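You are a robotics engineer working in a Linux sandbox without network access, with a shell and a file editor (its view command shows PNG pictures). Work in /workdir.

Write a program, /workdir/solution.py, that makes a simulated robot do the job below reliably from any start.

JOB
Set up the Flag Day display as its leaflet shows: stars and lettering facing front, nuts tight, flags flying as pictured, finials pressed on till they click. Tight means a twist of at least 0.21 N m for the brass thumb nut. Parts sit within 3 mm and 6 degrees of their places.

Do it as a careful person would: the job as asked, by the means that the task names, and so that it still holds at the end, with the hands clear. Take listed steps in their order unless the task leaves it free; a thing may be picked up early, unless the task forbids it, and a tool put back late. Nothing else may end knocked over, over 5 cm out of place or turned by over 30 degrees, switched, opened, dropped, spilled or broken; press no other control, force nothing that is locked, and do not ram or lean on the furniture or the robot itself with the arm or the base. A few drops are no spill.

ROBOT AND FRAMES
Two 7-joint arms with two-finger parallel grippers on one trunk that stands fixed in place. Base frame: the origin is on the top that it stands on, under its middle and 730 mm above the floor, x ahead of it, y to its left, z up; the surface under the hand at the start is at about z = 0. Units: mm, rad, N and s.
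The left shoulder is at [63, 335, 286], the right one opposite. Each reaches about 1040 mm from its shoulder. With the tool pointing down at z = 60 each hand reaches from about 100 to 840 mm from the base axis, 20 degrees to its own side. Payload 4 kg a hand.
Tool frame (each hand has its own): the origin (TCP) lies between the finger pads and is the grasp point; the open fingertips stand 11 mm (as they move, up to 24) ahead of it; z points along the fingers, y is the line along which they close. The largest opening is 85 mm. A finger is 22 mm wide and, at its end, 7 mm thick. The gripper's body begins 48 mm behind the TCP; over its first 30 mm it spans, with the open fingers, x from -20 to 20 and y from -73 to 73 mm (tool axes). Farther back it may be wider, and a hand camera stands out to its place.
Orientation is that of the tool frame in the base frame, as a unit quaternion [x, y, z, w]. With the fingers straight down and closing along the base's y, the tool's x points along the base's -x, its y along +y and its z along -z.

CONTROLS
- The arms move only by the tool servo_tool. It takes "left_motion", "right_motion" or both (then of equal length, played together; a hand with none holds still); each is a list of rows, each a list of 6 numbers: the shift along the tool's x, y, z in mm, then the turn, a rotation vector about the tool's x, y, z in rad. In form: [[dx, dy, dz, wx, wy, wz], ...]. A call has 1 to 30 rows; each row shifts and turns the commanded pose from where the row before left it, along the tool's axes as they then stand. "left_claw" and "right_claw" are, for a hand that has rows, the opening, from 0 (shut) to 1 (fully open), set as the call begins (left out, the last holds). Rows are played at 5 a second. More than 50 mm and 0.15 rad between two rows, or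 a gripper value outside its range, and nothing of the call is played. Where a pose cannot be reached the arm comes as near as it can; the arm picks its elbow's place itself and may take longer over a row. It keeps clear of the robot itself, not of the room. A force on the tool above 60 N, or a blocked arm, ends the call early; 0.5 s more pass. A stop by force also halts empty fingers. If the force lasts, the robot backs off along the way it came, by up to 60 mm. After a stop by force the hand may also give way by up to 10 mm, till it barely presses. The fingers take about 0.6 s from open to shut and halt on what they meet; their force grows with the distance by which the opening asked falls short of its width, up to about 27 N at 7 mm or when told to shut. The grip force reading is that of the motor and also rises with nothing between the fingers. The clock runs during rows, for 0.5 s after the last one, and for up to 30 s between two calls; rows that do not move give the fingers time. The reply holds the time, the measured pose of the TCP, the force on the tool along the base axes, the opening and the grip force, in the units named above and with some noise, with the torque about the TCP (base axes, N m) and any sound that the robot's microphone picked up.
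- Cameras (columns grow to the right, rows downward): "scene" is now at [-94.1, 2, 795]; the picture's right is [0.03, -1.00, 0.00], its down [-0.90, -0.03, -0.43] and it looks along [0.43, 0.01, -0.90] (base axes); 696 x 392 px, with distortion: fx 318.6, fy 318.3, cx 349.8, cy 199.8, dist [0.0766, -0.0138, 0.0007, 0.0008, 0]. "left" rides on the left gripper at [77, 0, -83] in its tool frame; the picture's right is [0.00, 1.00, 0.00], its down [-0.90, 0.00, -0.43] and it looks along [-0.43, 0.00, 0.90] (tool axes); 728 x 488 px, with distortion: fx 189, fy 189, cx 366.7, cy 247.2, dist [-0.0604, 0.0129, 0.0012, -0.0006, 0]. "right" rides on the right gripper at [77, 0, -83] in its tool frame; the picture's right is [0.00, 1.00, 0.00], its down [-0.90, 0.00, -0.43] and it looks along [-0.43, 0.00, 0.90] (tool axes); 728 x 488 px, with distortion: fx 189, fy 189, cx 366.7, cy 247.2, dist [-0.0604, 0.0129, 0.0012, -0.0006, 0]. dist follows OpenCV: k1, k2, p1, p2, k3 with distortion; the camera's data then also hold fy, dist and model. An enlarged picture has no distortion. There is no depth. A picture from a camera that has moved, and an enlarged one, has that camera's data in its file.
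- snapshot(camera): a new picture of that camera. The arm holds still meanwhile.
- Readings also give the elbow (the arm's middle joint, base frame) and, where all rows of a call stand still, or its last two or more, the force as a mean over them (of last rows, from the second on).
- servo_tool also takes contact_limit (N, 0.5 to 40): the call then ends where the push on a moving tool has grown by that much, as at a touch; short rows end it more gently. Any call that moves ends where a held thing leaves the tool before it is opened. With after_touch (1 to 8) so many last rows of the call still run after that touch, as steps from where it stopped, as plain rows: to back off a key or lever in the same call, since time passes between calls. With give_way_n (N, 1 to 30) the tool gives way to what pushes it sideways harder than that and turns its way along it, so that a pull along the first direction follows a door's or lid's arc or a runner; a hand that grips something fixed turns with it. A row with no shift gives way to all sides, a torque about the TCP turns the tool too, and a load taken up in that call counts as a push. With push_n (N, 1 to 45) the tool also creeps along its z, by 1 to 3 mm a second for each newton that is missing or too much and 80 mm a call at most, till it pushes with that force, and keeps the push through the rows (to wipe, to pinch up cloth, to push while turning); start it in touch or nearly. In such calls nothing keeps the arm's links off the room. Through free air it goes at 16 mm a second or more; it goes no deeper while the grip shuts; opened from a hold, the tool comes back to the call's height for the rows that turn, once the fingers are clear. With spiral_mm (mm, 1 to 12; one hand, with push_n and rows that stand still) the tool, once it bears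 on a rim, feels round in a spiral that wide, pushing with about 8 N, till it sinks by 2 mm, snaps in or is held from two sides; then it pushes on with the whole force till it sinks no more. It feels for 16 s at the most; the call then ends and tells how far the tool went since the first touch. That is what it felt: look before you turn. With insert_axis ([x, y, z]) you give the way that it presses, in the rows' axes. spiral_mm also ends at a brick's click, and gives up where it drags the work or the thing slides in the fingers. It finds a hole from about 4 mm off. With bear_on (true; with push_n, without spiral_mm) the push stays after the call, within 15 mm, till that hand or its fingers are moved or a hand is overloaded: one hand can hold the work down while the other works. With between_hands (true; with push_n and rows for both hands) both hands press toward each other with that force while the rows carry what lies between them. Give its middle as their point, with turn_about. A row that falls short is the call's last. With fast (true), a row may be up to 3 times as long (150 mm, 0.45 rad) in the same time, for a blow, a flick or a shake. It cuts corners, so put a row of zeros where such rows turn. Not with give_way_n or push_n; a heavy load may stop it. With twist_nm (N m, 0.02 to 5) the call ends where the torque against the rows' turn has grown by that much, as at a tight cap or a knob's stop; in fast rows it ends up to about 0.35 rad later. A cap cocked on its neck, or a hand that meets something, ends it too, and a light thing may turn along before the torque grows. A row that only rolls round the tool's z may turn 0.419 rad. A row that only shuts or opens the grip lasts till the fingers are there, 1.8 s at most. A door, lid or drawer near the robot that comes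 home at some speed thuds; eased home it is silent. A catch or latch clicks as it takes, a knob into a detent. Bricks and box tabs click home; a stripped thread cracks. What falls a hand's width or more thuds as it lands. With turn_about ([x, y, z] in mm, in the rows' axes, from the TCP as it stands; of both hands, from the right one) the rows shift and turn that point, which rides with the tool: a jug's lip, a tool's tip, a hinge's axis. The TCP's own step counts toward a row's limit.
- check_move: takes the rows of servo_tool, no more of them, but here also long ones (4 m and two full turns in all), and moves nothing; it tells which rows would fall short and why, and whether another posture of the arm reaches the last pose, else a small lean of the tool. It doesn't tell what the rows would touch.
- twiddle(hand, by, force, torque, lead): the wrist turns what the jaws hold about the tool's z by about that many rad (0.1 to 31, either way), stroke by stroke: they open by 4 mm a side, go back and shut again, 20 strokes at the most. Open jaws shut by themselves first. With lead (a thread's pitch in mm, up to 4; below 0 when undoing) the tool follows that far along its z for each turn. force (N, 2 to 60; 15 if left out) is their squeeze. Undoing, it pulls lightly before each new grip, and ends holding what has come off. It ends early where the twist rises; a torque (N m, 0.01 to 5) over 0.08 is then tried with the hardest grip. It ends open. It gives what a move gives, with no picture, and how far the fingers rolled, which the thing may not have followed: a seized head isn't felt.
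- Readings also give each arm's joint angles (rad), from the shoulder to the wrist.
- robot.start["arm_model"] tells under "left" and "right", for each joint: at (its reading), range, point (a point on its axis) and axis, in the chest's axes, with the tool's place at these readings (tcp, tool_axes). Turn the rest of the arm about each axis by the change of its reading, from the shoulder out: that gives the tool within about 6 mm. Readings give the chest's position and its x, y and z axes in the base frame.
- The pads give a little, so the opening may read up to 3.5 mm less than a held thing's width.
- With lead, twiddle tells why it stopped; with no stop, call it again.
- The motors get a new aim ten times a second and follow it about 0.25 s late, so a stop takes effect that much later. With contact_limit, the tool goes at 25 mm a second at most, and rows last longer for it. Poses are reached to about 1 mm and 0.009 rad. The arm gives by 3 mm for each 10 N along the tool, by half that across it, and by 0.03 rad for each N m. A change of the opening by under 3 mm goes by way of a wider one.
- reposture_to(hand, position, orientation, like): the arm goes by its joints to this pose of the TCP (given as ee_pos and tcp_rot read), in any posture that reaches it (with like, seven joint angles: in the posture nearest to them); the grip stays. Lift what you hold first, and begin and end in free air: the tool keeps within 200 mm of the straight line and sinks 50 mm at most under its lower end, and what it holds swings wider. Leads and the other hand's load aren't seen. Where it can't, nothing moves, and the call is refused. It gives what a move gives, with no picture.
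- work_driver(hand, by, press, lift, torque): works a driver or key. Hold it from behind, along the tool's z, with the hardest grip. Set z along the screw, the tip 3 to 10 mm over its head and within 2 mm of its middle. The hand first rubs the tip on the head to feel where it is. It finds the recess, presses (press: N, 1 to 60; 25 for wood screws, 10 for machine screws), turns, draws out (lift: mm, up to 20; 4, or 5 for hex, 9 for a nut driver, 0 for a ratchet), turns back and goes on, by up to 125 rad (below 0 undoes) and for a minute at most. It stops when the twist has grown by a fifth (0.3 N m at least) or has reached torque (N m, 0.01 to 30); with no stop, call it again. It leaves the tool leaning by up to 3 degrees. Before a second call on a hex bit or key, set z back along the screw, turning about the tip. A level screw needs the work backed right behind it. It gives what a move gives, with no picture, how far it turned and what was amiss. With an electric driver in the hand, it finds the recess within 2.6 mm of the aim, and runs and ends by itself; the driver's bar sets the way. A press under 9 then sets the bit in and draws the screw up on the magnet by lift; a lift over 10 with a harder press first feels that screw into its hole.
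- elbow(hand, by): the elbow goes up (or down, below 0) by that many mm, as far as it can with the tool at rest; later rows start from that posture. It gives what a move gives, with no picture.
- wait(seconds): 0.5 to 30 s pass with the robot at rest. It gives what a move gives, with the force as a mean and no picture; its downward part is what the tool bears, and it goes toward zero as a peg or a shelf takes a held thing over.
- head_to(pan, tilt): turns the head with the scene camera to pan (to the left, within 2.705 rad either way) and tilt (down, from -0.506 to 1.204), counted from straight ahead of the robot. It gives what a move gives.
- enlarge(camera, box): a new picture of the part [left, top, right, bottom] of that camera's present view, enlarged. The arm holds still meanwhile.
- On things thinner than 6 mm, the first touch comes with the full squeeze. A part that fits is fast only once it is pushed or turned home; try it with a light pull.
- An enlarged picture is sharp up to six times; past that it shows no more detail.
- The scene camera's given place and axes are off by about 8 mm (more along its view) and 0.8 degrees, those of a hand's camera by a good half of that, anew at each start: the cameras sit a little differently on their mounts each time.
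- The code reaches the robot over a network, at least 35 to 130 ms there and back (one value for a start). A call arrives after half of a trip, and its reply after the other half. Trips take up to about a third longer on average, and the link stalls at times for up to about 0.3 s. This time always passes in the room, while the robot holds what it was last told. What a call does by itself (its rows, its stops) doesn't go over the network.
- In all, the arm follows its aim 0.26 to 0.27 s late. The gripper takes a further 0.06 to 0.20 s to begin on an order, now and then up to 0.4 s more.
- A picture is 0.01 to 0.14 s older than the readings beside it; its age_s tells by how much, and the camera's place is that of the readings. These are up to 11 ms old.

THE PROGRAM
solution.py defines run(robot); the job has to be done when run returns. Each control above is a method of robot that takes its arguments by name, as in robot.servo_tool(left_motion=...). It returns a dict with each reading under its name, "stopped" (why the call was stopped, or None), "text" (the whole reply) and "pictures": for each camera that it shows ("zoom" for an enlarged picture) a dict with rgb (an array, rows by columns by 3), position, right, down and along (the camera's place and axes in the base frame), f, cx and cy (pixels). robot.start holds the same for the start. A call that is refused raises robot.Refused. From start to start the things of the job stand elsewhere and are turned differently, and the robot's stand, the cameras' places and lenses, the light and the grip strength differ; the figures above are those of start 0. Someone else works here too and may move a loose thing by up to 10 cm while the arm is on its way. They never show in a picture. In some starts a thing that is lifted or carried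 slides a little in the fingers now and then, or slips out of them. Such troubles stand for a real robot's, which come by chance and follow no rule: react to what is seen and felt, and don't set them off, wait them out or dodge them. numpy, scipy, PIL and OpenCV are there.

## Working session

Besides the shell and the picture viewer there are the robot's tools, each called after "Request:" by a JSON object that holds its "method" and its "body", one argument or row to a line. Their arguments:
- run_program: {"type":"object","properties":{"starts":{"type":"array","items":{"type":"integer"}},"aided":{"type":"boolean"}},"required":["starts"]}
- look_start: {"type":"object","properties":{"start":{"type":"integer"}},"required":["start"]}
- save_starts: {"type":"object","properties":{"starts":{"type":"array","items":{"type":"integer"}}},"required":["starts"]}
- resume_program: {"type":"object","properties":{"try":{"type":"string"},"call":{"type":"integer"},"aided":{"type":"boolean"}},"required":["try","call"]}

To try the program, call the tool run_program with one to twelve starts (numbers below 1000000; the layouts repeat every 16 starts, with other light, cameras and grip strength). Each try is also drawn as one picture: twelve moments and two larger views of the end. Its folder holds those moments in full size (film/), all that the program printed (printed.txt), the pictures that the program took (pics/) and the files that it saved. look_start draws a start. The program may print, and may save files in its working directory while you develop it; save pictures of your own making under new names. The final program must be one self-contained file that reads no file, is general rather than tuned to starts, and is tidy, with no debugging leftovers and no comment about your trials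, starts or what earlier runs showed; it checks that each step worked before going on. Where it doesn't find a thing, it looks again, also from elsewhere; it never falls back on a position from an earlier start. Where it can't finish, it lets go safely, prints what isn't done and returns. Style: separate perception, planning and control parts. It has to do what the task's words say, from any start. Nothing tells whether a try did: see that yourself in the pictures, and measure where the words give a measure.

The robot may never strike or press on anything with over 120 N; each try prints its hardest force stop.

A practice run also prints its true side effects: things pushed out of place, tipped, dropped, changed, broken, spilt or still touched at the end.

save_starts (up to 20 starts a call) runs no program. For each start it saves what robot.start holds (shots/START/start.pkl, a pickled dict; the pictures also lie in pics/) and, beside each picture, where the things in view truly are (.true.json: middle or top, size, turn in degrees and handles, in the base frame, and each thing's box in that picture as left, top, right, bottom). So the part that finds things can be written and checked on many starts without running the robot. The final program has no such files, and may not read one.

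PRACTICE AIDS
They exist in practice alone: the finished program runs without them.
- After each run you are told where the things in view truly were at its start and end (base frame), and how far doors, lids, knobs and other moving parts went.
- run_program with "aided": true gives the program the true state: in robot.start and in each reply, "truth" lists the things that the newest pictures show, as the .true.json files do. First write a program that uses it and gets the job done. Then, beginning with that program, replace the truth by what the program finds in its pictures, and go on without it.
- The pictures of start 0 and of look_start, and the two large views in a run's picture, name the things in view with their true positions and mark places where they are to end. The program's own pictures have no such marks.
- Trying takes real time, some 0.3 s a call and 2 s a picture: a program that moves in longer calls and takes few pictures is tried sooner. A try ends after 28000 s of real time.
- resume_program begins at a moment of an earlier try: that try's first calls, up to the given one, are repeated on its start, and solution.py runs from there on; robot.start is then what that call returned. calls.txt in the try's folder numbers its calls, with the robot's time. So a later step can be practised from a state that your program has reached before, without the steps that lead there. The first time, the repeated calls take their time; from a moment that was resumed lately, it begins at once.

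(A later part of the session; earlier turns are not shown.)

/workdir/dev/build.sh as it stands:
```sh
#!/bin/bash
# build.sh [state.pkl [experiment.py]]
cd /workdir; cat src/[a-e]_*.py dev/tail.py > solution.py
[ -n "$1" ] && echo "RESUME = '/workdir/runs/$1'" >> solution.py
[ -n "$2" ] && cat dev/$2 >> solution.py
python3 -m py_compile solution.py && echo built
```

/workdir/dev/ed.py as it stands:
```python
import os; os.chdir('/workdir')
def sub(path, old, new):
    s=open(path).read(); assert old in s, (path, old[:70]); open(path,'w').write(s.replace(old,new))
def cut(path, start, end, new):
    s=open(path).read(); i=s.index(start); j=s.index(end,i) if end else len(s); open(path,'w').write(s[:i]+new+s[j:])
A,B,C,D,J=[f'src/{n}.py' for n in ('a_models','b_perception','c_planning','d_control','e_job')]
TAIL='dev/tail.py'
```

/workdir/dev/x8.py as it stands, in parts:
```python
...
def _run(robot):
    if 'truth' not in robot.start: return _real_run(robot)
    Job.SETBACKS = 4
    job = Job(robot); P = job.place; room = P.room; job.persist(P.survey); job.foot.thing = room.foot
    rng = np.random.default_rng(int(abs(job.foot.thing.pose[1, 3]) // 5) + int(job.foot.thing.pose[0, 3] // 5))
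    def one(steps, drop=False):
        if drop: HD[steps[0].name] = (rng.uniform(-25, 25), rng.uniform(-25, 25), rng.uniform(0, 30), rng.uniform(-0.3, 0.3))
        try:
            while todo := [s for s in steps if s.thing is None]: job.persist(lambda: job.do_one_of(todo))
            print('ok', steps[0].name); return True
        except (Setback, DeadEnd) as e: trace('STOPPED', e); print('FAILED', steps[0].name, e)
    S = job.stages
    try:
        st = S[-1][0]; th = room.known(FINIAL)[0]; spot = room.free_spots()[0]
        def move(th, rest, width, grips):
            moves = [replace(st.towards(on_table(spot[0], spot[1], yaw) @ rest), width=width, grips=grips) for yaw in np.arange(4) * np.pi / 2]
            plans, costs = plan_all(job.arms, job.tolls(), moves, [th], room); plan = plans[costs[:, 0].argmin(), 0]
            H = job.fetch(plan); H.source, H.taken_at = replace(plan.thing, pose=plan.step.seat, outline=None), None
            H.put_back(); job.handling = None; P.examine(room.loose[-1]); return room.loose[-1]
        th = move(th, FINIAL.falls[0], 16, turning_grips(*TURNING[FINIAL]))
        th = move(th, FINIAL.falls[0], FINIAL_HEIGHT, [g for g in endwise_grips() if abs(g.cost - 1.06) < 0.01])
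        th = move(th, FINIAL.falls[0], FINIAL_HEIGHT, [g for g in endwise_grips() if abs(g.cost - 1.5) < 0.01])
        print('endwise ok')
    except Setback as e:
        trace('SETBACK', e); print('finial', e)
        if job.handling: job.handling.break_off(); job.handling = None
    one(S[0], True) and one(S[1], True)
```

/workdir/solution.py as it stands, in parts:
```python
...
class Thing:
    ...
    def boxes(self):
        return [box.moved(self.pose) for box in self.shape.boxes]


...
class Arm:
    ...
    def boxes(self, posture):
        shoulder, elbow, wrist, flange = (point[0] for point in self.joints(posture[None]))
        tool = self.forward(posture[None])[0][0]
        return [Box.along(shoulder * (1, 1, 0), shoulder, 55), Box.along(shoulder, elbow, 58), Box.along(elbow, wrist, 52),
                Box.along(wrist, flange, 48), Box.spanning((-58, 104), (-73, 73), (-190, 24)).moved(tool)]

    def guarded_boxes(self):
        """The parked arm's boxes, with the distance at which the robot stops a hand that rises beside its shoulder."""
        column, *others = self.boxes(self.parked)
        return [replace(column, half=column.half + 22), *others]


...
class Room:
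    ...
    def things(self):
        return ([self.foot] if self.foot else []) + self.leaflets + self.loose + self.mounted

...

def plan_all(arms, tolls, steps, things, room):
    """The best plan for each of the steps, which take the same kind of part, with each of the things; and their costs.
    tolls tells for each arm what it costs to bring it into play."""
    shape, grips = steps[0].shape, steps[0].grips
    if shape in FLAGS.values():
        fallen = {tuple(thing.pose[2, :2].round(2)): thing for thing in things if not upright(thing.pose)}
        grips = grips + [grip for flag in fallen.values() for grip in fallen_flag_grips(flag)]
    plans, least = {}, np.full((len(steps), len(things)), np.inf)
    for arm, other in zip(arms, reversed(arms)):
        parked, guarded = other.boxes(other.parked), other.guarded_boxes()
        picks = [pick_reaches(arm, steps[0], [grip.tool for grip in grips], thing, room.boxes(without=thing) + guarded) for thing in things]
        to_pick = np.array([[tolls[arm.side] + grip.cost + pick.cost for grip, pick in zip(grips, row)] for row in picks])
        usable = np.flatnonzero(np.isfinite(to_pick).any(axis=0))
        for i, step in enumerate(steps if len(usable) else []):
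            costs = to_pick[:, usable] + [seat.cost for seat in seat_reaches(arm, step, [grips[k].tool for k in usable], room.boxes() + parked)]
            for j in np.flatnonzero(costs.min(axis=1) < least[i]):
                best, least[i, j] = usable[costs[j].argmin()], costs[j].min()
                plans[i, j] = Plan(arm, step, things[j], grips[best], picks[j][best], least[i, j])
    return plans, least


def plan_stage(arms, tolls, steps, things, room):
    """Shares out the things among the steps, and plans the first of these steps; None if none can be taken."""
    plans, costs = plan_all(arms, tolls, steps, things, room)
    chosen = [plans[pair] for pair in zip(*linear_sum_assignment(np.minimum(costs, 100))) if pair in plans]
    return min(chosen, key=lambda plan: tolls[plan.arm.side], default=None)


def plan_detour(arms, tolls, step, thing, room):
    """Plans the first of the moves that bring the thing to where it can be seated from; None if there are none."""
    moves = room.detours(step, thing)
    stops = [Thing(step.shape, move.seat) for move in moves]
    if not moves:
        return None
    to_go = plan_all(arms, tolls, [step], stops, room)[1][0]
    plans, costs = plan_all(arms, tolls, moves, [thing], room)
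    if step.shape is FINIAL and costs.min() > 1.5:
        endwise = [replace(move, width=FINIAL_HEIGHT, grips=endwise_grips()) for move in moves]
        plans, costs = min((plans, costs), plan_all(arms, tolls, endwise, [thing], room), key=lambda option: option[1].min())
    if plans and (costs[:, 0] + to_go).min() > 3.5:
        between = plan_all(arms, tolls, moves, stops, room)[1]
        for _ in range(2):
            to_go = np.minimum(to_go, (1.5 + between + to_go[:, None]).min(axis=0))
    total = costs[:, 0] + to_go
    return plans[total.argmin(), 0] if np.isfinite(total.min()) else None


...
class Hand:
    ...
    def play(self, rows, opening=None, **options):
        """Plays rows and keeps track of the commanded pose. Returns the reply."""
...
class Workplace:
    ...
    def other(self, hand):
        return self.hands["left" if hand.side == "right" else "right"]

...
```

Request:
{"method": "run_program", "body": {
  "starts": [0,1,2,5],
  "aided": true
}}

```text
start 0: the program ran to its end; ended at 154 s after 57 calls; force stops 0; side effects: none; picture: runs/057_start0/film.png
truly, at the start (base frame, mm): cast iron foot middle [348.0, -69.0, 27.0], turned -102.0 degrees; red plinth middle [265.0, 150.0, 6.0], turned -8.0 degrees; starred arch middle [235.0, 265.0, 32.0], turned 169.0 degrees; red-staffed tin flag middle [223.0, -399.0, 84.0], turned -66.0 degrees; blue-staffed tin flag middle [326.0, -353.0, 91.0], turned -66.0 degrees; white-staffed tin flag middle [428.0, -307.0, 99.0], turned -66.0 degrees; blue-staffed tin flag middle [377.0, -330.0, 91.0], turned -66.0 degrees; red-staffed tin flag middle [274.0, -376.0, 84.0], turned -66.0 degrees; flag day plaque middle [482.0, -39.0, 26.0], turned -79.0 degrees; gilt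 finial middle [220.0, 73.0, 17.0], turned -150.0 degrees; gilt finial middle [184.0, -49.0, 17.0], turned 157.0 degrees; gilt finial middle [206.0, 6.0, 17.0], turned 161.0 degrees; gilt finial middle [202.0, -91.0, 17.0], turned 179.0 degrees; gilt finial middle [230.0, -45.0, 17.0], turned -150.0 degrees; brass thumb nut middle [490.0, 74.0, 7.0], turned -176.0 degrees; brass thumb nut middle [487.0, -169.0, 7.0], turned -169.0 degrees
truly, at the end (base frame, mm): cast iron foot middle [348.0, -69.0, 27.0], turned -102.0 degrees; red plinth middle [265.0, 150.0, 6.0], turned -8.0 degrees; starred arch middle [235.0, 265.0, 32.0], turned 169.0 degrees; red-staffed tin flag middle [223.0, -399.0, 84.0], turned -66.0 degrees; blue-staffed tin flag middle [326.0, -353.0, 91.0], turned -66.0 degrees; white-staffed tin flag middle [428.0, -307.0, 99.0], turned -66.0 degrees; blue-staffed tin flag middle [377.0, -330.0, 91.0], turned -66.0 degrees; red-staffed tin flag middle [274.0, -376.0, 84.0], turned -66.0 degrees; flag day plaque middle [482.0, -39.0, 26.0], turned -79.0 degrees; gilt finial middle [220.0, 73.0, 17.0], turned -150.0 degrees; gilt finial middle [184.0, -49.0, 17.0], turned 157.0 degrees; gilt finial middle [206.0, 6.0, 17.0], turned 161.0 degrees; gilt finial middle [202.0, -91.0, 17.0], turned 179.0 degrees; gilt finial middle [450.0, 235.0, 8.0], turned -1.0 degrees; brass thumb nut middle [490.0, 74.0, 7.0], turned -176.0 degrees; brass thumb nut middle [487.0, -169.0, 7.0], turned -169.0 degrees
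Traceback (most recent call last):
  File "solution.py", line 2931, in run
    else: _run(spy)
          ~~~~^^^^^
  File "solution.py", line 2968, in _run
    th = move(th, FINIAL.falls[0], FINIAL_HEIGHT, [g for g in endwise_grips() if abs(g.cost - 1.06) < 0.01])
  File "solution.py", line 2964, in move
    plans, costs = plan_all(job.arms, job.tolls(), moves, [th], room); plan = plans[costs[:, 0].argmin(), 0]
                                                                              ~~~~~^^^^^^^^^^^^^^^^^^^^^^^^^
KeyError: (np.int64(0), 0)

start 1: the program ran to its end; ended at 161 s after 62 calls; force stops 0; side effects: none; picture: runs/057_start1/film.png
truly, at the start (base frame, mm): cast iron foot middle [364.0, -44.0, 27.0], turned -87.0 degrees; red plinth middle [283.0, 315.0, 6.0], turned 9.0 degrees; starred arch middle [253.0, 184.0, 32.0], turned -15.0 degrees; red-staffed tin flag middle [274.0, -316.0, 84.0], turned -82.0 degrees; blue-staffed tin flag middle [385.0, -301.0, 91.0], turned -82.0 degrees; white-staffed tin flag middle [496.0, -286.0, 99.0], turned -82.0 degrees; blue-staffed tin flag middle [440.0, -293.0, 91.0], turned -82.0 degrees; red-staffed tin flag middle [329.0, -308.0, 84.0], turned -82.0 degrees; flag day plaque middle [515.0, -45.0, 26.0], turned -95.0 degrees; gilt finial middle [268.0, 32.0, 17.0], turned 163.0 degrees; gilt finial middle [265.0, -27.0, 17.0], turned 166.0 degrees; gilt finial middle [179.0, -69.0, 17.0], turned -30.0 degrees; gilt finial middle [251.0, -107.0, 17.0], turned 21.0 degrees; gilt finial middle [201.0, -107.0, 17.0], turned 152.0 degrees; brass thumb nut middle [414.0, 132.0, 7.0], turned -163.0 degrees; brass thumb nut middle [469.0, -142.0, 7.0], turned 163.0 degrees
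truly, at the end (base frame, mm): cast iron foot middle [364.0, -44.0, 27.0], turned -87.0 degrees; red plinth middle [283.0, 315.0, 6.0], turned 9.0 degrees; starred arch middle [253.0, 184.0, 32.0], turned -15.0 degrees; red-staffed tin flag middle [274.0, -316.0, 84.0], turned -82.0 degrees; blue-staffed tin flag middle [385.0, -301.0, 91.0], turned -82.0 degrees; white-staffed tin flag middle [496.0, -286.0, 99.0], turned -82.0 degrees; blue-staffed tin flag middle [440.0, -293.0, 91.0], turned -82.0 degrees; red-staffed tin flag middle [329.0, -308.0, 84.0], turned -82.0 degrees; flag day plaque middle [515.0, -45.0, 26.0], turned -95.0 degrees; gilt finial middle [268.0, 32.0, 17.0], turned 163.0 degrees; gilt finial middle [183.0, -200.0, 8.0], turned -89.0 degrees; gilt finial middle [179.0, -69.0, 17.0], turned -30.0 degrees; gilt finial middle [251.0, -107.0, 17.0], turned 21.0 degrees; gilt finial middle [201.0, -107.0, 17.0], turned 152.0 degrees; brass thumb nut middle [414.0, 132.0, 7.0], turned -163.0 degrees; brass thumb nut middle [469.0, -142.0, 7.0], turned 163.0 degrees
Traceback (most recent call last):
  File "solution.py", line 2931, in run
    else: _run(spy)
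          ~~~~^^^^^
  File "solution.py", line 2968, in _run
    th = move(th, FINIAL.falls[0], FINIAL_HEIGHT, [g for g in endwise_grips() if abs(g.cost - 1.06) < 0.01])
  File "solution.py", line 2964, in move
    plans, costs = plan_all(job.arms, job.tolls(), moves, [th], room); plan = plans[costs[:, 0].argmin(), 0]
                                                                              ~~~~~^^^^^^^^^^^^^^^^^^^^^^^^^
KeyError: (np.int64(0), 0)

start 2: the program ran to its end; ended at 159 s after 59 calls; force stops 0; side effects: none; picture: runs/057_start2/film.png
truly, at the start (base frame, mm): cast iron foot middle [348.0, -67.0, 27.0], turned -87.0 degrees; red plinth middle [360.0, 150.0, 6.0], turned 0.0 degrees; starred arch middle [273.0, 284.0, 32.0], turned -32.0 degrees; red-staffed tin flag middle [215.0, -335.0, 84.0], turned -89.0 degrees; blue-staffed tin flag middle [327.0, -333.0, 91.0], turned -89.0 degrees; white-staffed tin flag middle [439.0, -332.0, 99.0], turned -89.0 degrees; blue-staffed tin flag middle [383.0, -333.0, 91.0], turned -89.0 degrees; red-staffed tin flag middle [271.0, -334.0, 84.0], turned -89.0 degrees; flag day plaque middle [471.0, -27.0, 26.0], turned -98.0 degrees; gilt finial middle [189.0, 16.0, 17.0], turned 155.0 degrees; gilt finial middle [195.0, -51.0, 17.0], turned -175.0 degrees; gilt finial middle [251.0, 39.0, 17.0], turned -58.0 degrees; gilt finial middle [251.0, -36.0, 17.0], turned 178.0 degrees; gilt finial middle [220.0, -162.0, 17.0], turned 153.0 degrees; brass thumb nut middle [485.0, 84.0, 7.0], turned -160.0 degrees; brass thumb nut middle [478.0, -146.0, 7.0], turned 154.0 degrees
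truly, at the end (base frame, mm): cast iron foot middle [348.0, -67.0, 27.0], turned -87.0 degrees; red plinth middle [360.0, 150.0, 6.0], turned 0.0 degrees; starred arch middle [273.0, 284.0, 32.0], turned -32.0 degrees; red-staffed tin flag middle [215.0, -335.0, 84.0], turned -89.0 degrees; blue-staffed tin flag middle [327.0, -333.0, 91.0], turned -89.0 degrees; white-staffed tin flag middle [439.0, -332.0, 99.0], turned -89.0 degrees; blue-staffed tin flag middle [383.0, -333.0, 91.0], turned -89.0 degrees; red-staffed tin flag middle [271.0, -334.0, 84.0], turned -89.0 degrees; flag day plaque middle [471.0, -27.0, 26.0], turned -98.0 degrees; gilt finial middle [189.0, 16.0, 17.0], turned 155.0 degrees; gilt finial middle [195.0, -51.0, 17.0], turned -175.0 degrees; gilt finial middle [251.0, 39.0, 17.0], turned -58.0 degrees; gilt finial middle [452.0, 233.0, 8.0], turned -179.0 degrees; gilt finial middle [220.0, -162.0, 17.0], turned 153.0 degrees; brass thumb nut middle [485.0, 84.0, 7.0], turned -160.0 degrees; brass thumb nut middle [478.0, -146.0, 7.0], turned 154.0 degrees
Traceback (most recent call last):
  File "solution.py", line 2931, in run
    else: _run(spy)
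          ~~~~^^^^^
  File "solution.py", line 2968, in _run
    th = move(th, FINIAL.falls[0], FINIAL_HEIGHT, [g for g in endwise_grips() if abs(g.cost - 1.06) < 0.01])
  File "solution.py", line 2964, in move
    plans, costs = plan_all(job.arms, job.tolls(), moves, [th], room); plan = plans[costs[:, 0].argmin(), 0]
                                                                              ~~~~~^^^^^^^^^^^^^^^^^^^^^^^^^
KeyError: (np.int64(0), 0)

start 5: the program ran to its end; ended at 170 s after 71 calls; force stops 0; side effects: none; picture: runs/057_start5/film.png
truly, at the start (base frame, mm): cast iron foot middle [354.0, -58.0, 27.0], turned -100.0 degrees; red plinth middle [314.0, 149.0, 6.0], turned -2.0 degrees; starred arch middle [372.0, 261.0, 32.0], turned -19.0 degrees; red-staffed tin flag middle [261.0, -322.0, 84.0], turned -92.0 degrees; blue-staffed tin flag middle [373.0, -326.0, 91.0], turned -92.0 degrees; white-staffed tin flag middle [485.0, -329.0, 99.0], turned -92.0 degrees; blue-staffed tin flag middle [429.0, -327.0, 91.0], turned -92.0 degrees; red-staffed tin flag middle [317.0, -324.0, 84.0], turned -92.0 degrees; flag day plaque middle [482.0, -24.0, 26.0], turned -71.0 degrees; gilt finial middle [160.0, -27.0, 17.0], turned -171.0 degrees; gilt finial middle [195.0, 27.0, 17.0], turned 168.0 degrees; gilt finial middle [207.0, -30.0, 17.0], turned -178.0 degrees; gilt finial middle [192.0, -90.0, 17.0], turned -164.0 degrees; gilt finial middle [326.0, -221.0, 17.0], turned 180.0 degrees; brass thumb nut middle [475.0, 108.0, 7.0], turned -176.0 degrees; brass thumb nut middle [468.0, -156.0, 7.0], turned 35.0 degrees
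truly, at the end (base frame, mm): cast iron foot middle [354.0, -58.0, 27.0], turned -100.0 degrees; red plinth middle [314.0, 149.0, 6.0], turned -2.0 degrees; starred arch middle [372.0, 261.0, 32.0], turned -19.0 degrees; red-staffed tin flag middle [261.0, -322.0, 84.0], turned -92.0 degrees; blue-staffed tin flag middle [373.0, -326.0, 91.0], turned -92.0 degrees; white-staffed tin flag middle [485.0, -329.0, 99.0], turned -92.0 degrees; blue-staffed tin flag middle [429.0, -327.0, 91.0], turned -92.0 degrees; red-staffed tin flag middle [317.0, -324.0, 84.0], turned -92.0 degrees; flag day plaque middle [482.0, -24.0, 26.0], turned -71.0 degrees; gilt finial middle [160.0, -27.0, 17.0], turned -171.0 degrees; gilt finial middle [195.0, 27.0, 17.0], turned 168.0 degrees; gilt finial middle [183.0, -150.0, 8.0], turned 96.0 degrees; gilt finial middle [192.0, -90.0, 17.0], turned -164.0 degrees; gilt finial middle [326.0, -221.0, 17.0], turned 180.0 degrees; brass thumb nut middle [475.0, 108.0, 7.0], turned -176.0 degrees; brass thumb nut middle [468.0, -156.0, 7.0], turned 35.0 degrees
Traceback (most recent call last):
  File "solution.py", line 2931, in run
    else: _run(spy)
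          ~~~~^^^^^
  File "solution.py", line 2968, in _run
    th = move(th, FINIAL.falls[0], FINIAL_HEIGHT, [g for g in endwise_grips() if abs(g.cost - 1.06) < 0.01])
  File "solution.py", line 2964, in move
    plans, costs = plan_all(job.arms, job.tolls(), moves, [th], room); plan = plans[costs[:, 0].argmin(), 0]
                                                                              ~~~~~^^^^^^^^^^^^^^^^^^^^^^^^^
KeyError: (np.int64(0), 0)
```

```bash
cd /workdir/runs; for s in 0 1 2 5; do grep '^\* ' 057_start$s/log.txt | tail -7 | cut -c1-150; echo; done
```

```text
* red flag <257.68 -338.93 10.01 | 0.00 2.00 -65.50> 0.00
* red flag <206.72 -362.16 10.01 | 0.00 2.00 -65.50> 0.00
* plan finial of the left red flag right 0.37 <17.93 0.00 28.44 | 180.00 -45.00 180.00> <450.00 250.00 7.50 | 0.00 88.60 -90.00>
* pick finial of the left red flag <229.82 -43.79 0.00 | 0.00 0.00 -30.00> fit[sup 0.90/0.80 n 69 v [ 0.8  -0.84  0.  ] mr [0. 0. 0.] sd [0.05 0.05 0.
* in hand <-1.26 0.07 0.41 | 0.18 3.93 0.01> fit[sup 0.91/0.70 n 87 v [-0.05  0.01 -0.02] mr [ 3.1 68.7 -0. ] sd [0.04 0.05 0.1 ]] @o002
* examined finial <449.62 251.76 7.22 | -23.12 -86.87 113.88> fit[sup 0.95/0.83 n 155 v [-0.16  1.78  0.16] mr [-25.7 -21.6  13.5] sd [0.03 0.06 0.05]
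* examined @o004

* finial <201.39 -106.41 0.00 | 0.00 0.00 0.00> 20
* plaque <515.04 -45.85 5.00 | 0.00 0.00 -94.58> 62
* plan finial of the left red flag left 0.61 <-17.93 0.00 28.44 | 180.00 45.00 180.00> <200.00 -200.00 7.50 | 0.00 88.60 180.00>
* pick finial of the left red flag <264.35 -27.01 0.00 | 0.00 0.00 30.00> fit[sup 0.95/0.78 n 106 v [1.   0.54 0.  ] mr [0. 0. 0.] sd [0.13 0.08 0.  ]
* in hand <-0.41 0.05 -0.05 | -0.67 0.03 0.01> fit[sup 0.93/0.69 n 138 v [-0.4   0.25 -0.04] mr [-11.8   0.6   0.1] sd [0.47 0.04 0.07]] @o002
* examined finial <200.65 -200.36 7.86 | -78.12 83.27 101.53> fit[sup 0.90/0.78 n 163 v [ 0.65 -0.28  0.36] mr [115.   -0.6  -7.5] sd [0.04 0.03 0.05]
* examined @o004

* red flag <269.98 -293.55 10.01 | 0.00 2.00 -89.50> 0.00
* red flag <213.98 -294.03 10.01 | 0.00 2.00 -89.50> 0.00
* plan finial of the left red flag right 0.17 <-17.93 0.00 28.44 | 180.00 45.00 180.00> <450.00 250.00 7.50 | 0.00 88.60 -90.00>
* pick finial of the left red flag <250.74 -36.07 0.00 | 0.00 0.00 -120.00> fit[sup 0.91/0.77 n 107 v [ 0.16 -0.17  0.  ] mr [0. 0. 0.] sd [0.08 0.12 
* in hand <1.33 0.33 0.05 | -0.54 -0.31 0.01> fit[sup 0.90/0.62 n 125 v [1.24 0.49 0.02] mr [-9.4 -5.4  0.2] sd [0.49 0.05 0.08]] @o002
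* examined finial <451.95 250.37 7.50 | -0.00 88.60 -89.74> fit[sup 0.89/0.81 n 169 v [1.95 0.37 0.  ] mr [0.  0.  4.6] sd [0.05 0.04 0.  ]] @o003
* examined @o004

* arch <371.44 261.16 0.00 | 0.00 0.00 -18.79> 135
* finial <325.74 -221.15 0.00 | 0.00 0.00 0.00> 25
* plan finial of the left red flag left 0.57 <17.93 0.00 28.44 | 180.00 -45.00 180.00> <200.00 -150.00 7.50 | 0.00 88.60 180.00>
* pick finial of the left red flag <206.75 -29.87 0.00 | 0.00 0.00 30.00> fit[sup 0.95/0.87 n 73 v [0.22 0.22 0.  ] mr [0. 0. 0.] sd [0.05 0.04 0.  ]]
* in hand <-1.13 0.08 0.31 | -0.08 2.97 0.00> fit[sup 0.96/0.93 n 89 v [-0.2   0.1  -0.01] mr [-1.3 51.9  0.1] sd [0.05 0.05 0.1 ]] @o002
* examined finial <200.35 -150.16 7.12 | 34.14 -85.93 -34.88> fit[sup 0.88/0.78 n 161 v [ -7.92 -14.2  -15.79] mr [ 40.1  34.1 -13.4] sd [0.05 0.03 0.
* examined @o004
```

```bash
cd /workdir/dev; sed -i 's/^            moves = \[replace(st.towards/            spot = room.free_spots()[0]; moves = [replace(st.towards/; s/^    except Setback as e:/    except (Setback, KeyError) as e:/' x8.py; ./build.sh; cat x8.py >> ../solution.py
```

```text
built
```

Request:
{"method": "run_program", "body": {
  "starts": [0,1,2,5],
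  "aided": true
}}

```text
start 0: the program ran to its end; ended at 368 s after 132 calls; force stops 0; side effects: none; picture: runs/058_start0/film.png
truly, at the start (base frame, mm): cast iron foot middle [348.0, -69.0, 27.0], turned -102.0 degrees; red plinth middle [265.0, 150.0, 6.0], turned -8.0 degrees; starred arch middle [235.0, 265.0, 32.0], turned 169.0 degrees; red-staffed tin flag middle [223.0, -399.0, 84.0], turned -66.0 degrees; blue-staffed tin flag middle [326.0, -353.0, 91.0], turned -66.0 degrees; white-staffed tin flag middle [428.0, -307.0, 99.0], turned -66.0 degrees; blue-staffed tin flag middle [377.0, -330.0, 91.0], turned -66.0 degrees; red-staffed tin flag middle [274.0, -376.0, 84.0], turned -66.0 degrees; flag day plaque middle [482.0, -39.0, 26.0], turned -79.0 degrees; gilt finial middle [220.0, 73.0, 17.0], turned -150.0 degrees; gilt finial middle [184.0, -49.0, 17.0], turned 157.0 degrees; gilt finial middle [206.0, 6.0, 17.0], turned 161.0 degrees; gilt finial middle [202.0, -91.0, 17.0], turned 179.0 degrees; gilt finial middle [230.0, -45.0, 17.0], turned -150.0 degrees; brass thumb nut middle [490.0, 74.0, 7.0], turned -176.0 degrees; brass thumb nut middle [487.0, -169.0, 7.0], turned -169.0 degrees
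truly, at the end (base frame, mm): cast iron foot middle [348.0, -69.0, 27.0], turned -102.0 degrees; red plinth middle [385.0, -55.0, 24.0], turned 62.0 degrees; starred arch middle [235.0, 265.0, 32.0], turned 169.0 degrees; red-staffed tin flag middle [223.0, -399.0, 84.0], turned -66.0 degrees; blue-staffed tin flag middle [326.0, -353.0, 91.0], turned -66.0 degrees; white-staffed tin flag middle [428.0, -307.0, 99.0], turned -66.0 degrees; blue-staffed tin flag middle [377.0, -330.0, 91.0], turned -66.0 degrees; red-staffed tin flag middle [274.0, -376.0, 84.0], turned -66.0 degrees; flag day plaque middle [482.0, -39.0, 26.0], turned -79.0 degrees; gilt finial middle [220.0, 73.0, 17.0], turned -150.0 degrees; gilt finial middle [184.0, -49.0, 17.0], turned 157.0 degrees; gilt finial middle [206.0, 6.0, 17.0], turned 161.0 degrees; gilt finial middle [202.0, -91.0, 17.0], turned 179.0 degrees; gilt finial middle [451.0, 234.0, 8.0], turned -1.0 degrees; brass thumb nut middle [490.0, 74.0, 7.0], turned -176.0 degrees; brass thumb nut middle [487.0, -169.0, 7.0], turned -169.0 degrees
endwise ok
FAILED plinth the part for the plinth cannot be got at

start 1: the program ran to its end; ended at 317 s after 128 calls; force stops 0; side effects: none; picture: runs/058_start1/film.png
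truly, at the start (base frame, mm): cast iron foot middle [364.0, -44.0, 27.0], turned -87.0 degrees; red plinth middle [283.0, 315.0, 6.0], turned 9.0 degrees; starred arch middle [253.0, 184.0, 32.0], turned -15.0 degrees; red-staffed tin flag middle [274.0, -316.0, 84.0], turned -82.0 degrees; blue-staffed tin flag middle [385.0, -301.0, 91.0], turned -82.0 degrees; white-staffed tin flag middle [496.0, -286.0, 99.0], turned -82.0 degrees; blue-staffed tin flag middle [440.0, -293.0, 91.0], turned -82.0 degrees; red-staffed tin flag middle [329.0, -308.0, 84.0], turned -82.0 degrees; flag day plaque middle [515.0, -45.0, 26.0], turned -95.0 degrees; gilt finial middle [268.0, 32.0, 17.0], turned 163.0 degrees; gilt finial middle [265.0, -27.0, 17.0], turned 166.0 degrees; gilt finial middle [179.0, -69.0, 17.0], turned -30.0 degrees; gilt finial middle [251.0, -107.0, 17.0], turned 21.0 degrees; gilt finial middle [201.0, -107.0, 17.0], turned 152.0 degrees; brass thumb nut middle [414.0, 132.0, 7.0], turned -163.0 degrees; brass thumb nut middle [469.0, -142.0, 7.0], turned 163.0 degrees
truly, at the end (base frame, mm): cast iron foot middle [364.0, -44.0, 27.0], turned -87.0 degrees; red plinth middle [389.0, -67.0, 46.0], turned -90.0 degrees; starred arch middle [253.0, 184.0, 32.0], turned -15.0 degrees; red-staffed tin flag middle [274.0, -316.0, 84.0], turned -82.0 degrees; blue-staffed tin flag middle [385.0, -301.0, 91.0], turned -82.0 degrees; white-staffed tin flag middle [496.0, -286.0, 99.0], turned -82.0 degrees; blue-staffed tin flag middle [440.0, -293.0, 91.0], turned -82.0 degrees; red-staffed tin flag middle [329.0, -308.0, 84.0], turned -82.0 degrees; flag day plaque middle [515.0, -45.0, 26.0], turned -95.0 degrees; gilt finial middle [268.0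, 32.0, 17.0], turned 163.0 degrees; gilt finial middle [184.0, -82.0, 8.0], turned -144.0 degrees; gilt finial middle [155.0, -70.0, 8.0], turned -72.0 degrees; gilt finial middle [251.0, -107.0, 17.0], turned 21.0 degrees; gilt finial middle [201.0, -107.0, 17.0], turned 152.0 degrees; brass thumb nut middle [414.0, 132.0, 7.0], turned -163.0 degrees; brass thumb nut middle [469.0, -142.0, 7.0], turned 163.0 degrees
finial the left arm was stopped: stopped in row 1 (left hand): the held thing left the tool; the commanded pose is now the measured one
FAILED plinth the part for the plinth cannot be got at

start 2: the program ran to its end; ended at 374 s after 136 calls; force stops 0; side effects: none; picture: runs/058_start2/film.png
truly, at the start (base frame, mm): cast iron foot middle [348.0, -67.0, 27.0], turned -87.0 degrees; red plinth middle [360.0, 150.0, 6.0], turned 0.0 degrees; starred arch middle [273.0, 284.0, 32.0], turned -32.0 degrees; red-staffed tin flag middle [215.0, -335.0, 84.0], turned -89.0 degrees; blue-staffed tin flag middle [327.0, -333.0, 91.0], turned -89.0 degrees; white-staffed tin flag middle [439.0, -332.0, 99.0], turned -89.0 degrees; blue-staffed tin flag middle [383.0, -333.0, 91.0], turned -89.0 degrees; red-staffed tin flag middle [271.0, -334.0, 84.0], turned -89.0 degrees; flag day plaque middle [471.0, -27.0, 26.0], turned -98.0 degrees; gilt finial middle [189.0, 16.0, 17.0], turned 155.0 degrees; gilt finial middle [195.0, -51.0, 17.0], turned -175.0 degrees; gilt finial middle [251.0, 39.0, 17.0], turned -58.0 degrees; gilt finial middle [251.0, -36.0, 17.0], turned 178.0 degrees; gilt finial middle [220.0, -162.0, 17.0], turned 153.0 degrees; brass thumb nut middle [485.0, 84.0, 7.0], turned -160.0 degrees; brass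 thumb nut middle [478.0, -146.0, 7.0], turned 154.0 degrees
truly, at the end (base frame, mm): cast iron foot middle [348.0, -67.0, 27.0], turned -87.0 degrees; red plinth middle [392.0, -41.0, 24.0], turned 76.0 degrees; starred arch middle [217.0, 259.0, 32.0], turned -24.0 degrees; red-staffed tin flag middle [215.0, -335.0, 84.0], turned -89.0 degrees; blue-staffed tin flag middle [327.0, -333.0, 91.0], turned -89.0 degrees; white-staffed tin flag middle [439.0, -332.0, 99.0], turned -89.0 degrees; blue-staffed tin flag middle [383.0, -333.0, 91.0], turned -89.0 degrees; red-staffed tin flag middle [271.0, -334.0, 84.0], turned -89.0 degrees; flag day plaque middle [471.0, -27.0, 26.0], turned -98.0 degrees; gilt finial middle [466.0, 249.0, 8.0], turned -90.0 degrees; gilt finial middle [195.0, -51.0, 17.0], turned -175.0 degrees; gilt finial middle [251.0, 39.0, 17.0], turned -58.0 degrees; gilt finial middle [251.0, -36.0, 17.0], turned 178.0 degrees; gilt finial middle [220.0, -162.0, 17.0], turned 153.0 degrees; brass thumb nut middle [485.0, 84.0, 7.0], turned -160.0 degrees; brass thumb nut middle [478.0, -146.0, 7.0], turned 154.0 degrees
endwise ok
FAILED plinth the part for the plinth cannot be got at

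start 5: the program ran to its end; ended at 409 s after 157 calls; force stops 0; side effects: none; picture: runs/058_start5/film.png
truly, at the start (base frame, mm): cast iron foot middle [354.0, -58.0, 27.0], turned -100.0 degrees; red plinth middle [314.0, 149.0, 6.0], turned -2.0 degrees; starred arch middle [372.0, 261.0, 32.0], turned -19.0 degrees; red-staffed tin flag middle [261.0, -322.0, 84.0], turned -92.0 degrees; blue-staffed tin flag middle [373.0, -326.0, 91.0], turned -92.0 degrees; white-staffed tin flag middle [485.0, -329.0, 99.0], turned -92.0 degrees; blue-staffed tin flag middle [429.0, -327.0, 91.0], turned -92.0 degrees; red-staffed tin flag middle [317.0, -324.0, 84.0], turned -92.0 degrees; flag day plaque middle [482.0, -24.0, 26.0], turned -71.0 degrees; gilt finial middle [160.0, -27.0, 17.0], turned -171.0 degrees; gilt finial middle [195.0, 27.0, 17.0], turned 168.0 degrees; gilt finial middle [207.0, -30.0, 17.0], turned -178.0 degrees; gilt finial middle [192.0, -90.0, 17.0], turned -164.0 degrees; gilt finial middle [326.0, -221.0, 17.0], turned 180.0 degrees; brass thumb nut middle [475.0, 108.0, 7.0], turned -176.0 degrees; brass thumb nut middle [468.0, -156.0, 7.0], turned 35.0 degrees
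truly, at the end (base frame, mm): cast iron foot middle [354.0, -58.0, 27.0], turned -100.0 degrees; red plinth middle [363.0, -76.0, 60.0], turned -103.0 degrees; starred arch middle [372.0, 261.0, 32.0], turned -19.0 degrees; red-staffed tin flag middle [261.0, -322.0, 84.0], turned -92.0 degrees; blue-staffed tin flag middle [373.0, -326.0, 91.0], turned -92.0 degrees; white-staffed tin flag middle [485.0, -329.0, 99.0], turned -92.0 degrees; blue-staffed tin flag middle [429.0, -327.0, 91.0], turned -92.0 degrees; red-staffed tin flag middle [317.0, -324.0, 84.0], turned -92.0 degrees; flag day plaque middle [482.0, -24.0, 26.0], turned -71.0 degrees; gilt finial middle [160.0, -27.0, 17.0], turned -171.0 degrees; gilt finial middle [195.0, 27.0, 17.0], turned 168.0 degrees; gilt finial middle [183.0, -202.0, 8.0], turned 94.0 degrees; gilt finial middle [192.0, -90.0, 17.0], turned -164.0 degrees; gilt finial middle [326.0, -221.0, 17.0], turned 180.0 degrees; brass thumb nut middle [475.0, 108.0, 7.0], turned -176.0 degrees; brass thumb nut middle [468.0, -156.0, 7.0], turned 35.0 degrees
endwise ok
FAILED plinth the part for the plinth cannot be got at
```

```bash
cd /workdir/runs; for s in 0 1 2 5; do grep '^\* ' 058_start$s/log.txt | awk '/plan finial/{p=1} p' | grep -v '^\* examined @' | cut -c1-135 | sed 's/finial of the left red flag/F/; s/fit.sup//' | head -24; echo; done
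```

```text
* plan F right 0.38 <17.93 0.00 28.44 | 180.00 -45.00 180.00> <450.00 250.00 7.50 | 0.00 88.60 -90.00>
* pick F <230.14 -44.00 0.00 | 0.00 0.00 -30.00>  0.95/0.85 n 71 v [ 0.44 -0.18  0.  ] mr [0. 0. 0.] s
* in hand <-1.37 0.31 0.28 | 0.13 3.56 0.01>  0.95/0.90 n 87 v [-0.24  0.27 -0.  ] mr [ 2.2 62.2  0. ] sd [0.04 0.05 0.1 ]] @o00
* examined finial <449.98 250.30 7.50 | -0.00 88.60 -89.31>  0.86/0.80 n 144 v [ 0.21 -0.32  0.  ] mr [  0.    0.  -15.1] sd [0.
* plan F right 1.29 <6.00 18.11 17.00 | 90.00 0.00 0.00> <200.00 -250.00 7.50 | 0.00 88.60 180.00>
* pick F <449.98 250.30 7.50 | 88.60 0.00 0.69>  0.97/0.94 n 131 v [-0.42 -0.14  0.  ] mr [ 0.   0.  -
* in hand <-0.23 0.80 0.39 | 0.12 0.61 -0.36>  0.87/0.59 n 158 v [ 0.72  0.33 -0.03] mr [10.6 -6.3  2.1] sd [0.22 0.04 0.1 ]] @o
* examined finial <201.58 -247.93 7.50 | 0.00 88.60 179.90>  0.94/0.87 n 168 v [ 0.06 -0.14  0.  ] mr [  0.    0.  -15.1] sd [0.
* plan F right 1.72 <8.00 18.11 17.00 | 90.00 0.00 0.00> <450.00 250.00 7.50 | 0.00 88.60 -90.00>
* pick F <201.58 -247.93 7.50 | 88.02 -44.98 -88.70>  0.94/0.77 n 127 v [-0.18  0.11  0.  ] mr [0.  0.
* in hand <-0.10 0.12 0.27 | 0.21 0.28 -0.07>  0.90/0.77 n 168 v [ 0.04  0.24 -0.01] mr [ 4.9 -1.2  3.7] sd [0.27 0.05 0.1 ]] @o
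* examined finial <451.72 251.11 6.93 | 59.42 86.20 -30.87>  0.96/0.94 n 180 v [ 0.39 -0.24 -0.41] mr [ -9.2 -57.  -11.1] sd [0.
* plan plinth right 0.36 <4.97 -0.00 22.88 | 180.00 15.00 -0.00> <359.33 -71.04 17.80 | 0.00 0.00 -102.38>
* pick plinth <264.77 151.12 0.00 | 0.00 0.00 -8.46>  0.97/0.87 n 210 v [ 0.12 -0.83  0.  ] mr [0.  0.  2.4] sd [0.05 0.05 0.  ]
* in hand <0.08 -0.07 -0.00 | 0.04 0.19 0.13>  0.99/0.97 n 210 v [-0.12  0.08 -0.  ] mr [-0.8 -3.3  2.3] sd [0.03 0.09 0.1 ]] @o
* base [-0.3, 0.01, 0.0]  1.00/1.00 n 131 v [-0.31  0.01  0.  ] mr [ 0.   0.  -0.5] sd [0.08 0.21 0.  ]] @o015
* TEST DROP 24.88 17.74 6.53 0.29
* setback while seating: test drop
* SETBACK test drop
* seen plinth <385.35 -54.74 17.80 | 0.00 0.00 62.41>
* examined plinth <385.55 -54.82 17.80 | 0.00 0.00 62.36>  0.93/0.78 n 514 v [ 0.2  -0.08  0.  ] mr [ 0.   0.  -0.9] sd [0.04 0.
* SETBACK the part for the plinth cannot be got at
* seen plinth <385.45 -54.86 17.80 | 0.00 0.00 62.40>
* examined plinth <385.52 -54.81 18.40 | 0.01 -0.07 62.45>  0.97/0.76 n 532 v [ 0.07 -0.89  0.6 ] mr [ 1.2 -0.4 -0.9] sd [0.03 0

* plan F left 0.61 <-17.93 0.00 28.44 | 180.00 45.00 180.00> <200.00 -200.00 7.50 | 0.00 88.60 180.00>
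* pick F <264.79 -26.94 0.00 | 0.00 0.00 30.00>  0.96/0.89 n 107 v [-0.03  0.13  0.  ] mr [0. 0. 0.] s
* in hand <1.16 0.21 0.10 | 0.08 -0.53 0.00>  0.94/0.64 n 135 v [1.01 0.19 0.04] mr [ 1.5 -9.2  0.1] sd [0.5  0.04 0.08]] @o002
* examined finial <200.02 -200.55 7.50 | 0.00 88.60 179.81>  0.88/0.58 n 162 v [ 0.02 -0.55  0.  ] mr [ 0.   0.  -3.3] sd [0.04 
* plan F left 1.20 <-6.00 -18.11 17.00 | -90.00 0.00 0.00> <200.00 0.00 7.50 | 0.00 88.60 0.00>
* pick F <200.02 -200.55 7.50 | -88.38 29.99 90.62>  0.92/0.77 n 134 v [-0.05  0.54  0.  ] mr [ 0.  0.
* in hand <-0.39 -1.84 0.06 | -0.21 1.05 0.14>  0.91/0.73 n 186 v [ 1.79 -0.18 -0.07] mr [-18.4  -2.4  -3.6] sd [0.14 0.04 0.09]
* examined finial <200.14 0.38 7.50 | -88.38 29.99 -88.85>  0.91/0.81 n 163 v [0.14 0.38 0.  ] mr [0. 0. 6.] sd [0.04 0.06 0.  ]
* plan F left 1.52 <-8.00 -18.11 17.00 | -90.00 0.00 0.00> <200.00 -200.00 7.50 | 0.00 88.60 0.00>
* pick F <200.14 0.38 7.50 | -88.38 29.99 -88.85>  0.87/0.70 n 126 v [ 0.02 -0.03  0.  ] mr [0.  0.  1
* SETBACK the left arm was stopped: stopped in row 1 (left hand): the held thing left the tool; the commanded pose is now the measured 
* plan plinth left 0.43 <24.97 -0.00 22.88 | 180.00 15.00 -0.00> <376.17 -43.89 17.80 | 0.00 0.00 -86.98>
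* pick plinth <282.65 315.36 0.00 | 0.00 0.00 9.17>  0.97/0.85 n 214 v [ 0.21 -0.03  0.  ] mr [ 0.   0.  -1.3] sd [0.05 0.04 0. 
* in hand <0.41 -0.26 0.06 | 0.05 0.07 0.19>  1.00/1.00 n 228 v [-0.43  0.2   0.03] mr [-0.8 -1.2  3.2] sd [0.04 0.07 0.09]] @o0
* base [-0.13, 0.23, 0.0]  0.92/0.85 n 122 v [-0.15  0.23  0.  ] mr [ 0.   0.  -1.7] sd [0.07 0.13 0.  ]] @o012
* TEST DROP 11.82 -24.08 1.10 0.06
* setback while seating: test drop
* SETBACK test drop
* seen plinth <390.12 -69.72 17.80 | 0.00 0.00 90.99>
* examined plinth <389.25 -68.09 39.96 | 0.07 10.79 90.17>  1.00/0.98 n 539 v [-0.86  2.76 22.05] mr [-188.4   -0.8  -14.4] sd [
* SETBACK the part for the plinth cannot be got at
* seen plinth <391.94 -82.14 17.80 | 0.00 0.00 91.88>
* examined plinth <388.40 -68.45 39.84 | 0.46 10.91 90.19>  0.94/0.44 n 542 v [-3.49 14.82 21.93] mr [-190.5    4.5  -30. ] sd [
* SETBACK the part for the plinth cannot be got at

* plan F right 0.37 <-17.93 0.00 28.44 | 180.00 45.00 180.00> <450.00 250.00 7.50 | 0.00 88.60 -90.00>
* pick F <188.41 16.07 0.00 | 0.00 0.00 -150.00>  0.95/0.77 n 112 v [1.3  0.51 0.  ] mr [0. 0. 0.] sd 
* in hand <0.35 0.83 -0.20 | 0.59 0.64 0.01>  0.85/0.62 n 107 v [ 0.54  0.66 -0.14] mr [10.3 11.2  0.2] sd [0.46 0.05 0.07]] @o0
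* examined finial <452.32 249.61 6.92 | -76.49 80.49 -166.72>  0.91/0.87 n 172 v [ 2.3  -0.38 -0.34] mr [-14.1 161.5  -6. ] sd [
* plan F right 1.12 <-6.00 18.11 17.00 | 90.00 0.00 0.00> <200.00 0.00 7.50 | 0.00 88.60 0.00>
* pick F <452.32 249.61 6.92 | 87.78 -5.74 0.17>  0.95/0.89 n 143 v [ 0.21 -0.47  0.  ] mr [ 0.   0.  
* in hand <-0.67 0.68 0.82 | 0.38 2.03 -0.51>  0.92/0.87 n 195 v [ 0.62  1.05 -0.04] mr [35.3 -9.   6.8] sd [0.14 0.04 0.09]] @o
* examined finial <198.61 1.63 7.18 | 88.60 23.90 85.99>  0.82/0.71 n 153 v [ -9.74 -13.72 -16.35] mr [106.3  -1.1 -57.5] sd [0.
* plan F right 1.52 <-8.00 18.11 17.00 | 90.00 0.00 0.00> <450.00 250.00 7.50 | 0.00 88.60 0.00>
* pick F <198.61 1.63 7.18 | 88.60 23.90 85.99>  0.90/0.72 n 138 v [ 0.27 -0.13  0.  ] mr [0.  0.  7.5
* in hand <-0.51 0.51 0.59 | 0.27 1.55 -0.30>  0.95/0.80 n 208 v [ 0.48  0.82 -0.04] mr [27.1 -5.3  4.7] sd [0.17 0.04 0.09]] @o
* examined finial <449.07 249.69 6.41 | 65.49 84.19 64.45>  0.91/0.78 n 187 v [  8.4   15.04 -16.79] mr [ 92.1 -18.7 -13.4] sd [
* plan plinth right 0.37 <-4.97 0.00 22.88 | 180.00 15.00 180.00> <359.43 -67.05 17.80 | 0.00 0.00 -87.25>
* pick plinth <359.52 149.58 0.00 | 0.00 0.00 179.86>  1.00/1.00 n 218 v [ 1.32 -0.13  0.  ] mr [0.  0.  3.1] sd [0.04 0.05 0.  
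* in hand <-0.61 0.28 0.01 | 0.38 -0.13 -0.10>  0.98/0.96 n 212 v [-0.64  0.2   0.01] mr [ 6.6 -2.3 -1.7] sd [0.07 0.08 0.09]] @
* base [-0.56, 0.28, 0.0]  1.00/1.00 n 70 v [-0.59  0.28  0.  ] mr [ 0.   0.  -2.8] sd [0.12 0.32 0.  ]] @o015
* TEST DROP 24.88 17.74 6.53 0.29
* setback while seating: test drop
* SETBACK test drop
* seen plinth <391.63 -40.53 17.80 | 0.00 0.00 75.92>
* examined plinth <392.11 -40.63 17.80 | 0.00 0.00 75.93>  0.99/0.98 n 490 v [ 0.48 -0.1   0.  ] mr [0.  0.  0.2] sd [0.04 0.05 
* SETBACK the part for the plinth cannot be got at
* seen plinth <391.82 -40.69 17.80 | 0.00 0.00 75.87>
* examined plinth <392.02 -40.74 18.53 | 0.10 -0.06 76.02>  1.00/0.99 n 491 v [ 0.21 -0.06  0.73] mr [1.4 1.4 2.6] sd [0.03 0.05

* plan F left 0.63 <17.93 0.00 28.44 | 180.00 -45.00 180.00> <200.00 -200.00 7.50 | 0.00 88.60 180.00>
* pick F <205.99 -29.74 0.00 | 0.00 0.00 30.00>  0.91/0.79 n 69 v [1.21 0.08 0.  ] mr [0. 0. 0.] sd [0
* in hand <-1.47 0.17 0.49 | 0.03 3.70 -0.00>  0.80/0.78 n 78 v [-0.39  0.16 -0.01] mr [ 0.6 64.6 -0.1] sd [0.05 0.06 0.1 ]] @o0
* examined finial <199.60 -201.80 7.28 | -75.41 76.37 105.17>  0.86/0.73 n 156 v [ -8.18 -14.4  -15.62] mr [229.1  41.7 -36. ] s
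* plan F left 1.38 <6.00 18.11 17.00 | 90.00 0.00 0.00> <200.00 250.00 7.50 | 0.00 88.60 0.00>
* pick F <199.60 -201.80 7.28 | 86.45 -16.77 -88.00>  0.96/0.82 n 133 v [-0.13  0.32  0.  ] mr [ 0.   
* in hand <-0.22 1.04 0.31 | -0.05 0.42 -0.70>  0.92/0.89 n 174 v [ 0.98  0.26 -0.06] mr [  7.4 -12.2  -0.9] sd [0.23 0.04 0.09]
* examined finial <200.20 246.87 7.50 | 88.02 -44.98 90.25>  0.73/0.66 n 129 v [ 0.2  -3.13  0.  ] mr [  0.    0.  -20.1] sd [0.
* plan F left 1.72 <8.00 18.11 17.00 | 90.00 0.00 0.00> <200.00 -200.00 7.50 | 0.00 88.60 180.00>
* pick F <200.20 246.87 7.50 | 88.02 -44.98 90.25>  0.88/0.73 n 123 v [-0.11 -0.65  0.  ] mr [ 0.   0.
* in hand <0.05 -0.33 0.22 | -0.08 -0.35 -0.19>  0.91/0.84 n 175 v [-0.33  0.26 -0.04] mr [-6.1 -3.3 -1.5] sd [0.25 0.04 0.09]] 
* examined finial <199.75 -202.14 6.84 | 38.09 85.08 -141.51>  0.73/0.38 n 132 v [  7.43 -14.97 -15.93] mr [-53.3  42.8   1.1] s
* plan plinth left 0.34 <-4.97 0.00 22.88 | 180.00 15.00 180.00> <365.51 -59.85 17.80 | 0.00 0.00 -99.56>
* pick plinth <313.38 149.27 0.00 | 0.00 0.00 177.59>  1.00/1.00 n 216 v [0.47 0.16 0.  ] mr [ 0.   0.  -2.7] sd [0.04 0.04 0.  
* in hand <0.05 0.14 0.03 | 0.36 0.20 -0.19>  1.00/0.99 n 238 v [0.1  0.07 0.04] mr [ 6.2  3.6 -3.3] sd [0.03 0.09 0.09]] @o014
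* base [0.2, 0.1, 0.0]  1.00/1.00 n 68 v [0.16 0.1  0.  ] mr [ 0.   0.  -3.3] sd [0.12 0.28 0.  ]] @o015
* TEST DROP -3.29 -14.42 27.36 0.07
* setback while seating: test drop
* SETBACK test drop
* seen plinth <356.07 -86.53 17.80 | 0.00 0.00 76.55>
* examined plinth <344.17 -86.83 12.53 | 0.08 0.07 76.36>  0.48/0.02 n 261 v [-11.89  -0.3   -5.27] mr [-0.9  1.6 -3.4] sd [0.08
* seen plinth <353.48 -97.79 0.00 | 0.00 0.00 73.60>
* examined plinth <362.47 -75.68 53.72 | 0.25 0.00 76.42>  0.99/0.98 n 543 v [ 4.65 16.84  3.92] mr [ 1.   4.2 -0.9] sd [0.02 0.
* SETBACK the part for the plinth cannot be got at
```

```bash
cd /workdir/dev; python3 - <<'E'
from ed import *
sub(C,'''def plan_all(arms, tolls, steps, things, room):
    """The best plan for each of the steps, which take the same kind of part, with each of the things; and their costs.
    tolls tells for each arm what it costs to bring it into play."""''','''def plan_all(arms, tolls, steps, things, room, taken=None):
    """The best plan for each of the steps, which take the same kind of part, with each of the things; and their costs.
    tolls tells for each arm what it costs to bring it into play; taken is a thing that is sure to be in the hand by then."""''')
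sub(C,'''        parked, guarded = other.boxes(other.parked), other.guarded_boxes()
''','''        at_seat, guarded = room.boxes(without=taken) + other.boxes(other.parked), other.guarded_boxes()
''')
sub(C,'''[grips[k].tool for k in usable], room.boxes() + parked)]''','''[grips[k].tool for k in usable], at_seat)]''')
sub(C,'''    plans, costs = plan_all(arms, tolls, steps, things, room)
    chosen''','''    plans, costs = plan_all(arms, tolls, steps, things, room, things[0] if len(things) == 1 else None)
    chosen''')
sub(C,'''    to_go = plan_all(arms, tolls, [step], stops, room)[1][0]''','''    to_go = plan_all(arms, tolls, [step], stops, room, thing)[1][0]''')
s=open('x8.py').read(); a=s.index('    try:\n        st = S[-1][0]'); b=s.index('    one(S[0], True)'); open('x9.py','w').write(s[:a]+s[b:])
E
./build.sh; cat x9.py >> ../solution.py; nohup nice python3 dry.py 0 1 2 3 4 5 6 7 8 9 10 11 12 13 14 15 > /tmp/dry.txt 2>&1 &
```

```text
built
Traceback (most recent call last):
  File "<stdin>", line 15, in <module>
FileNotFoundError: [Errno 2] No such file or directory: 'x8.py'
cat: x9.py: No such file or directory
```

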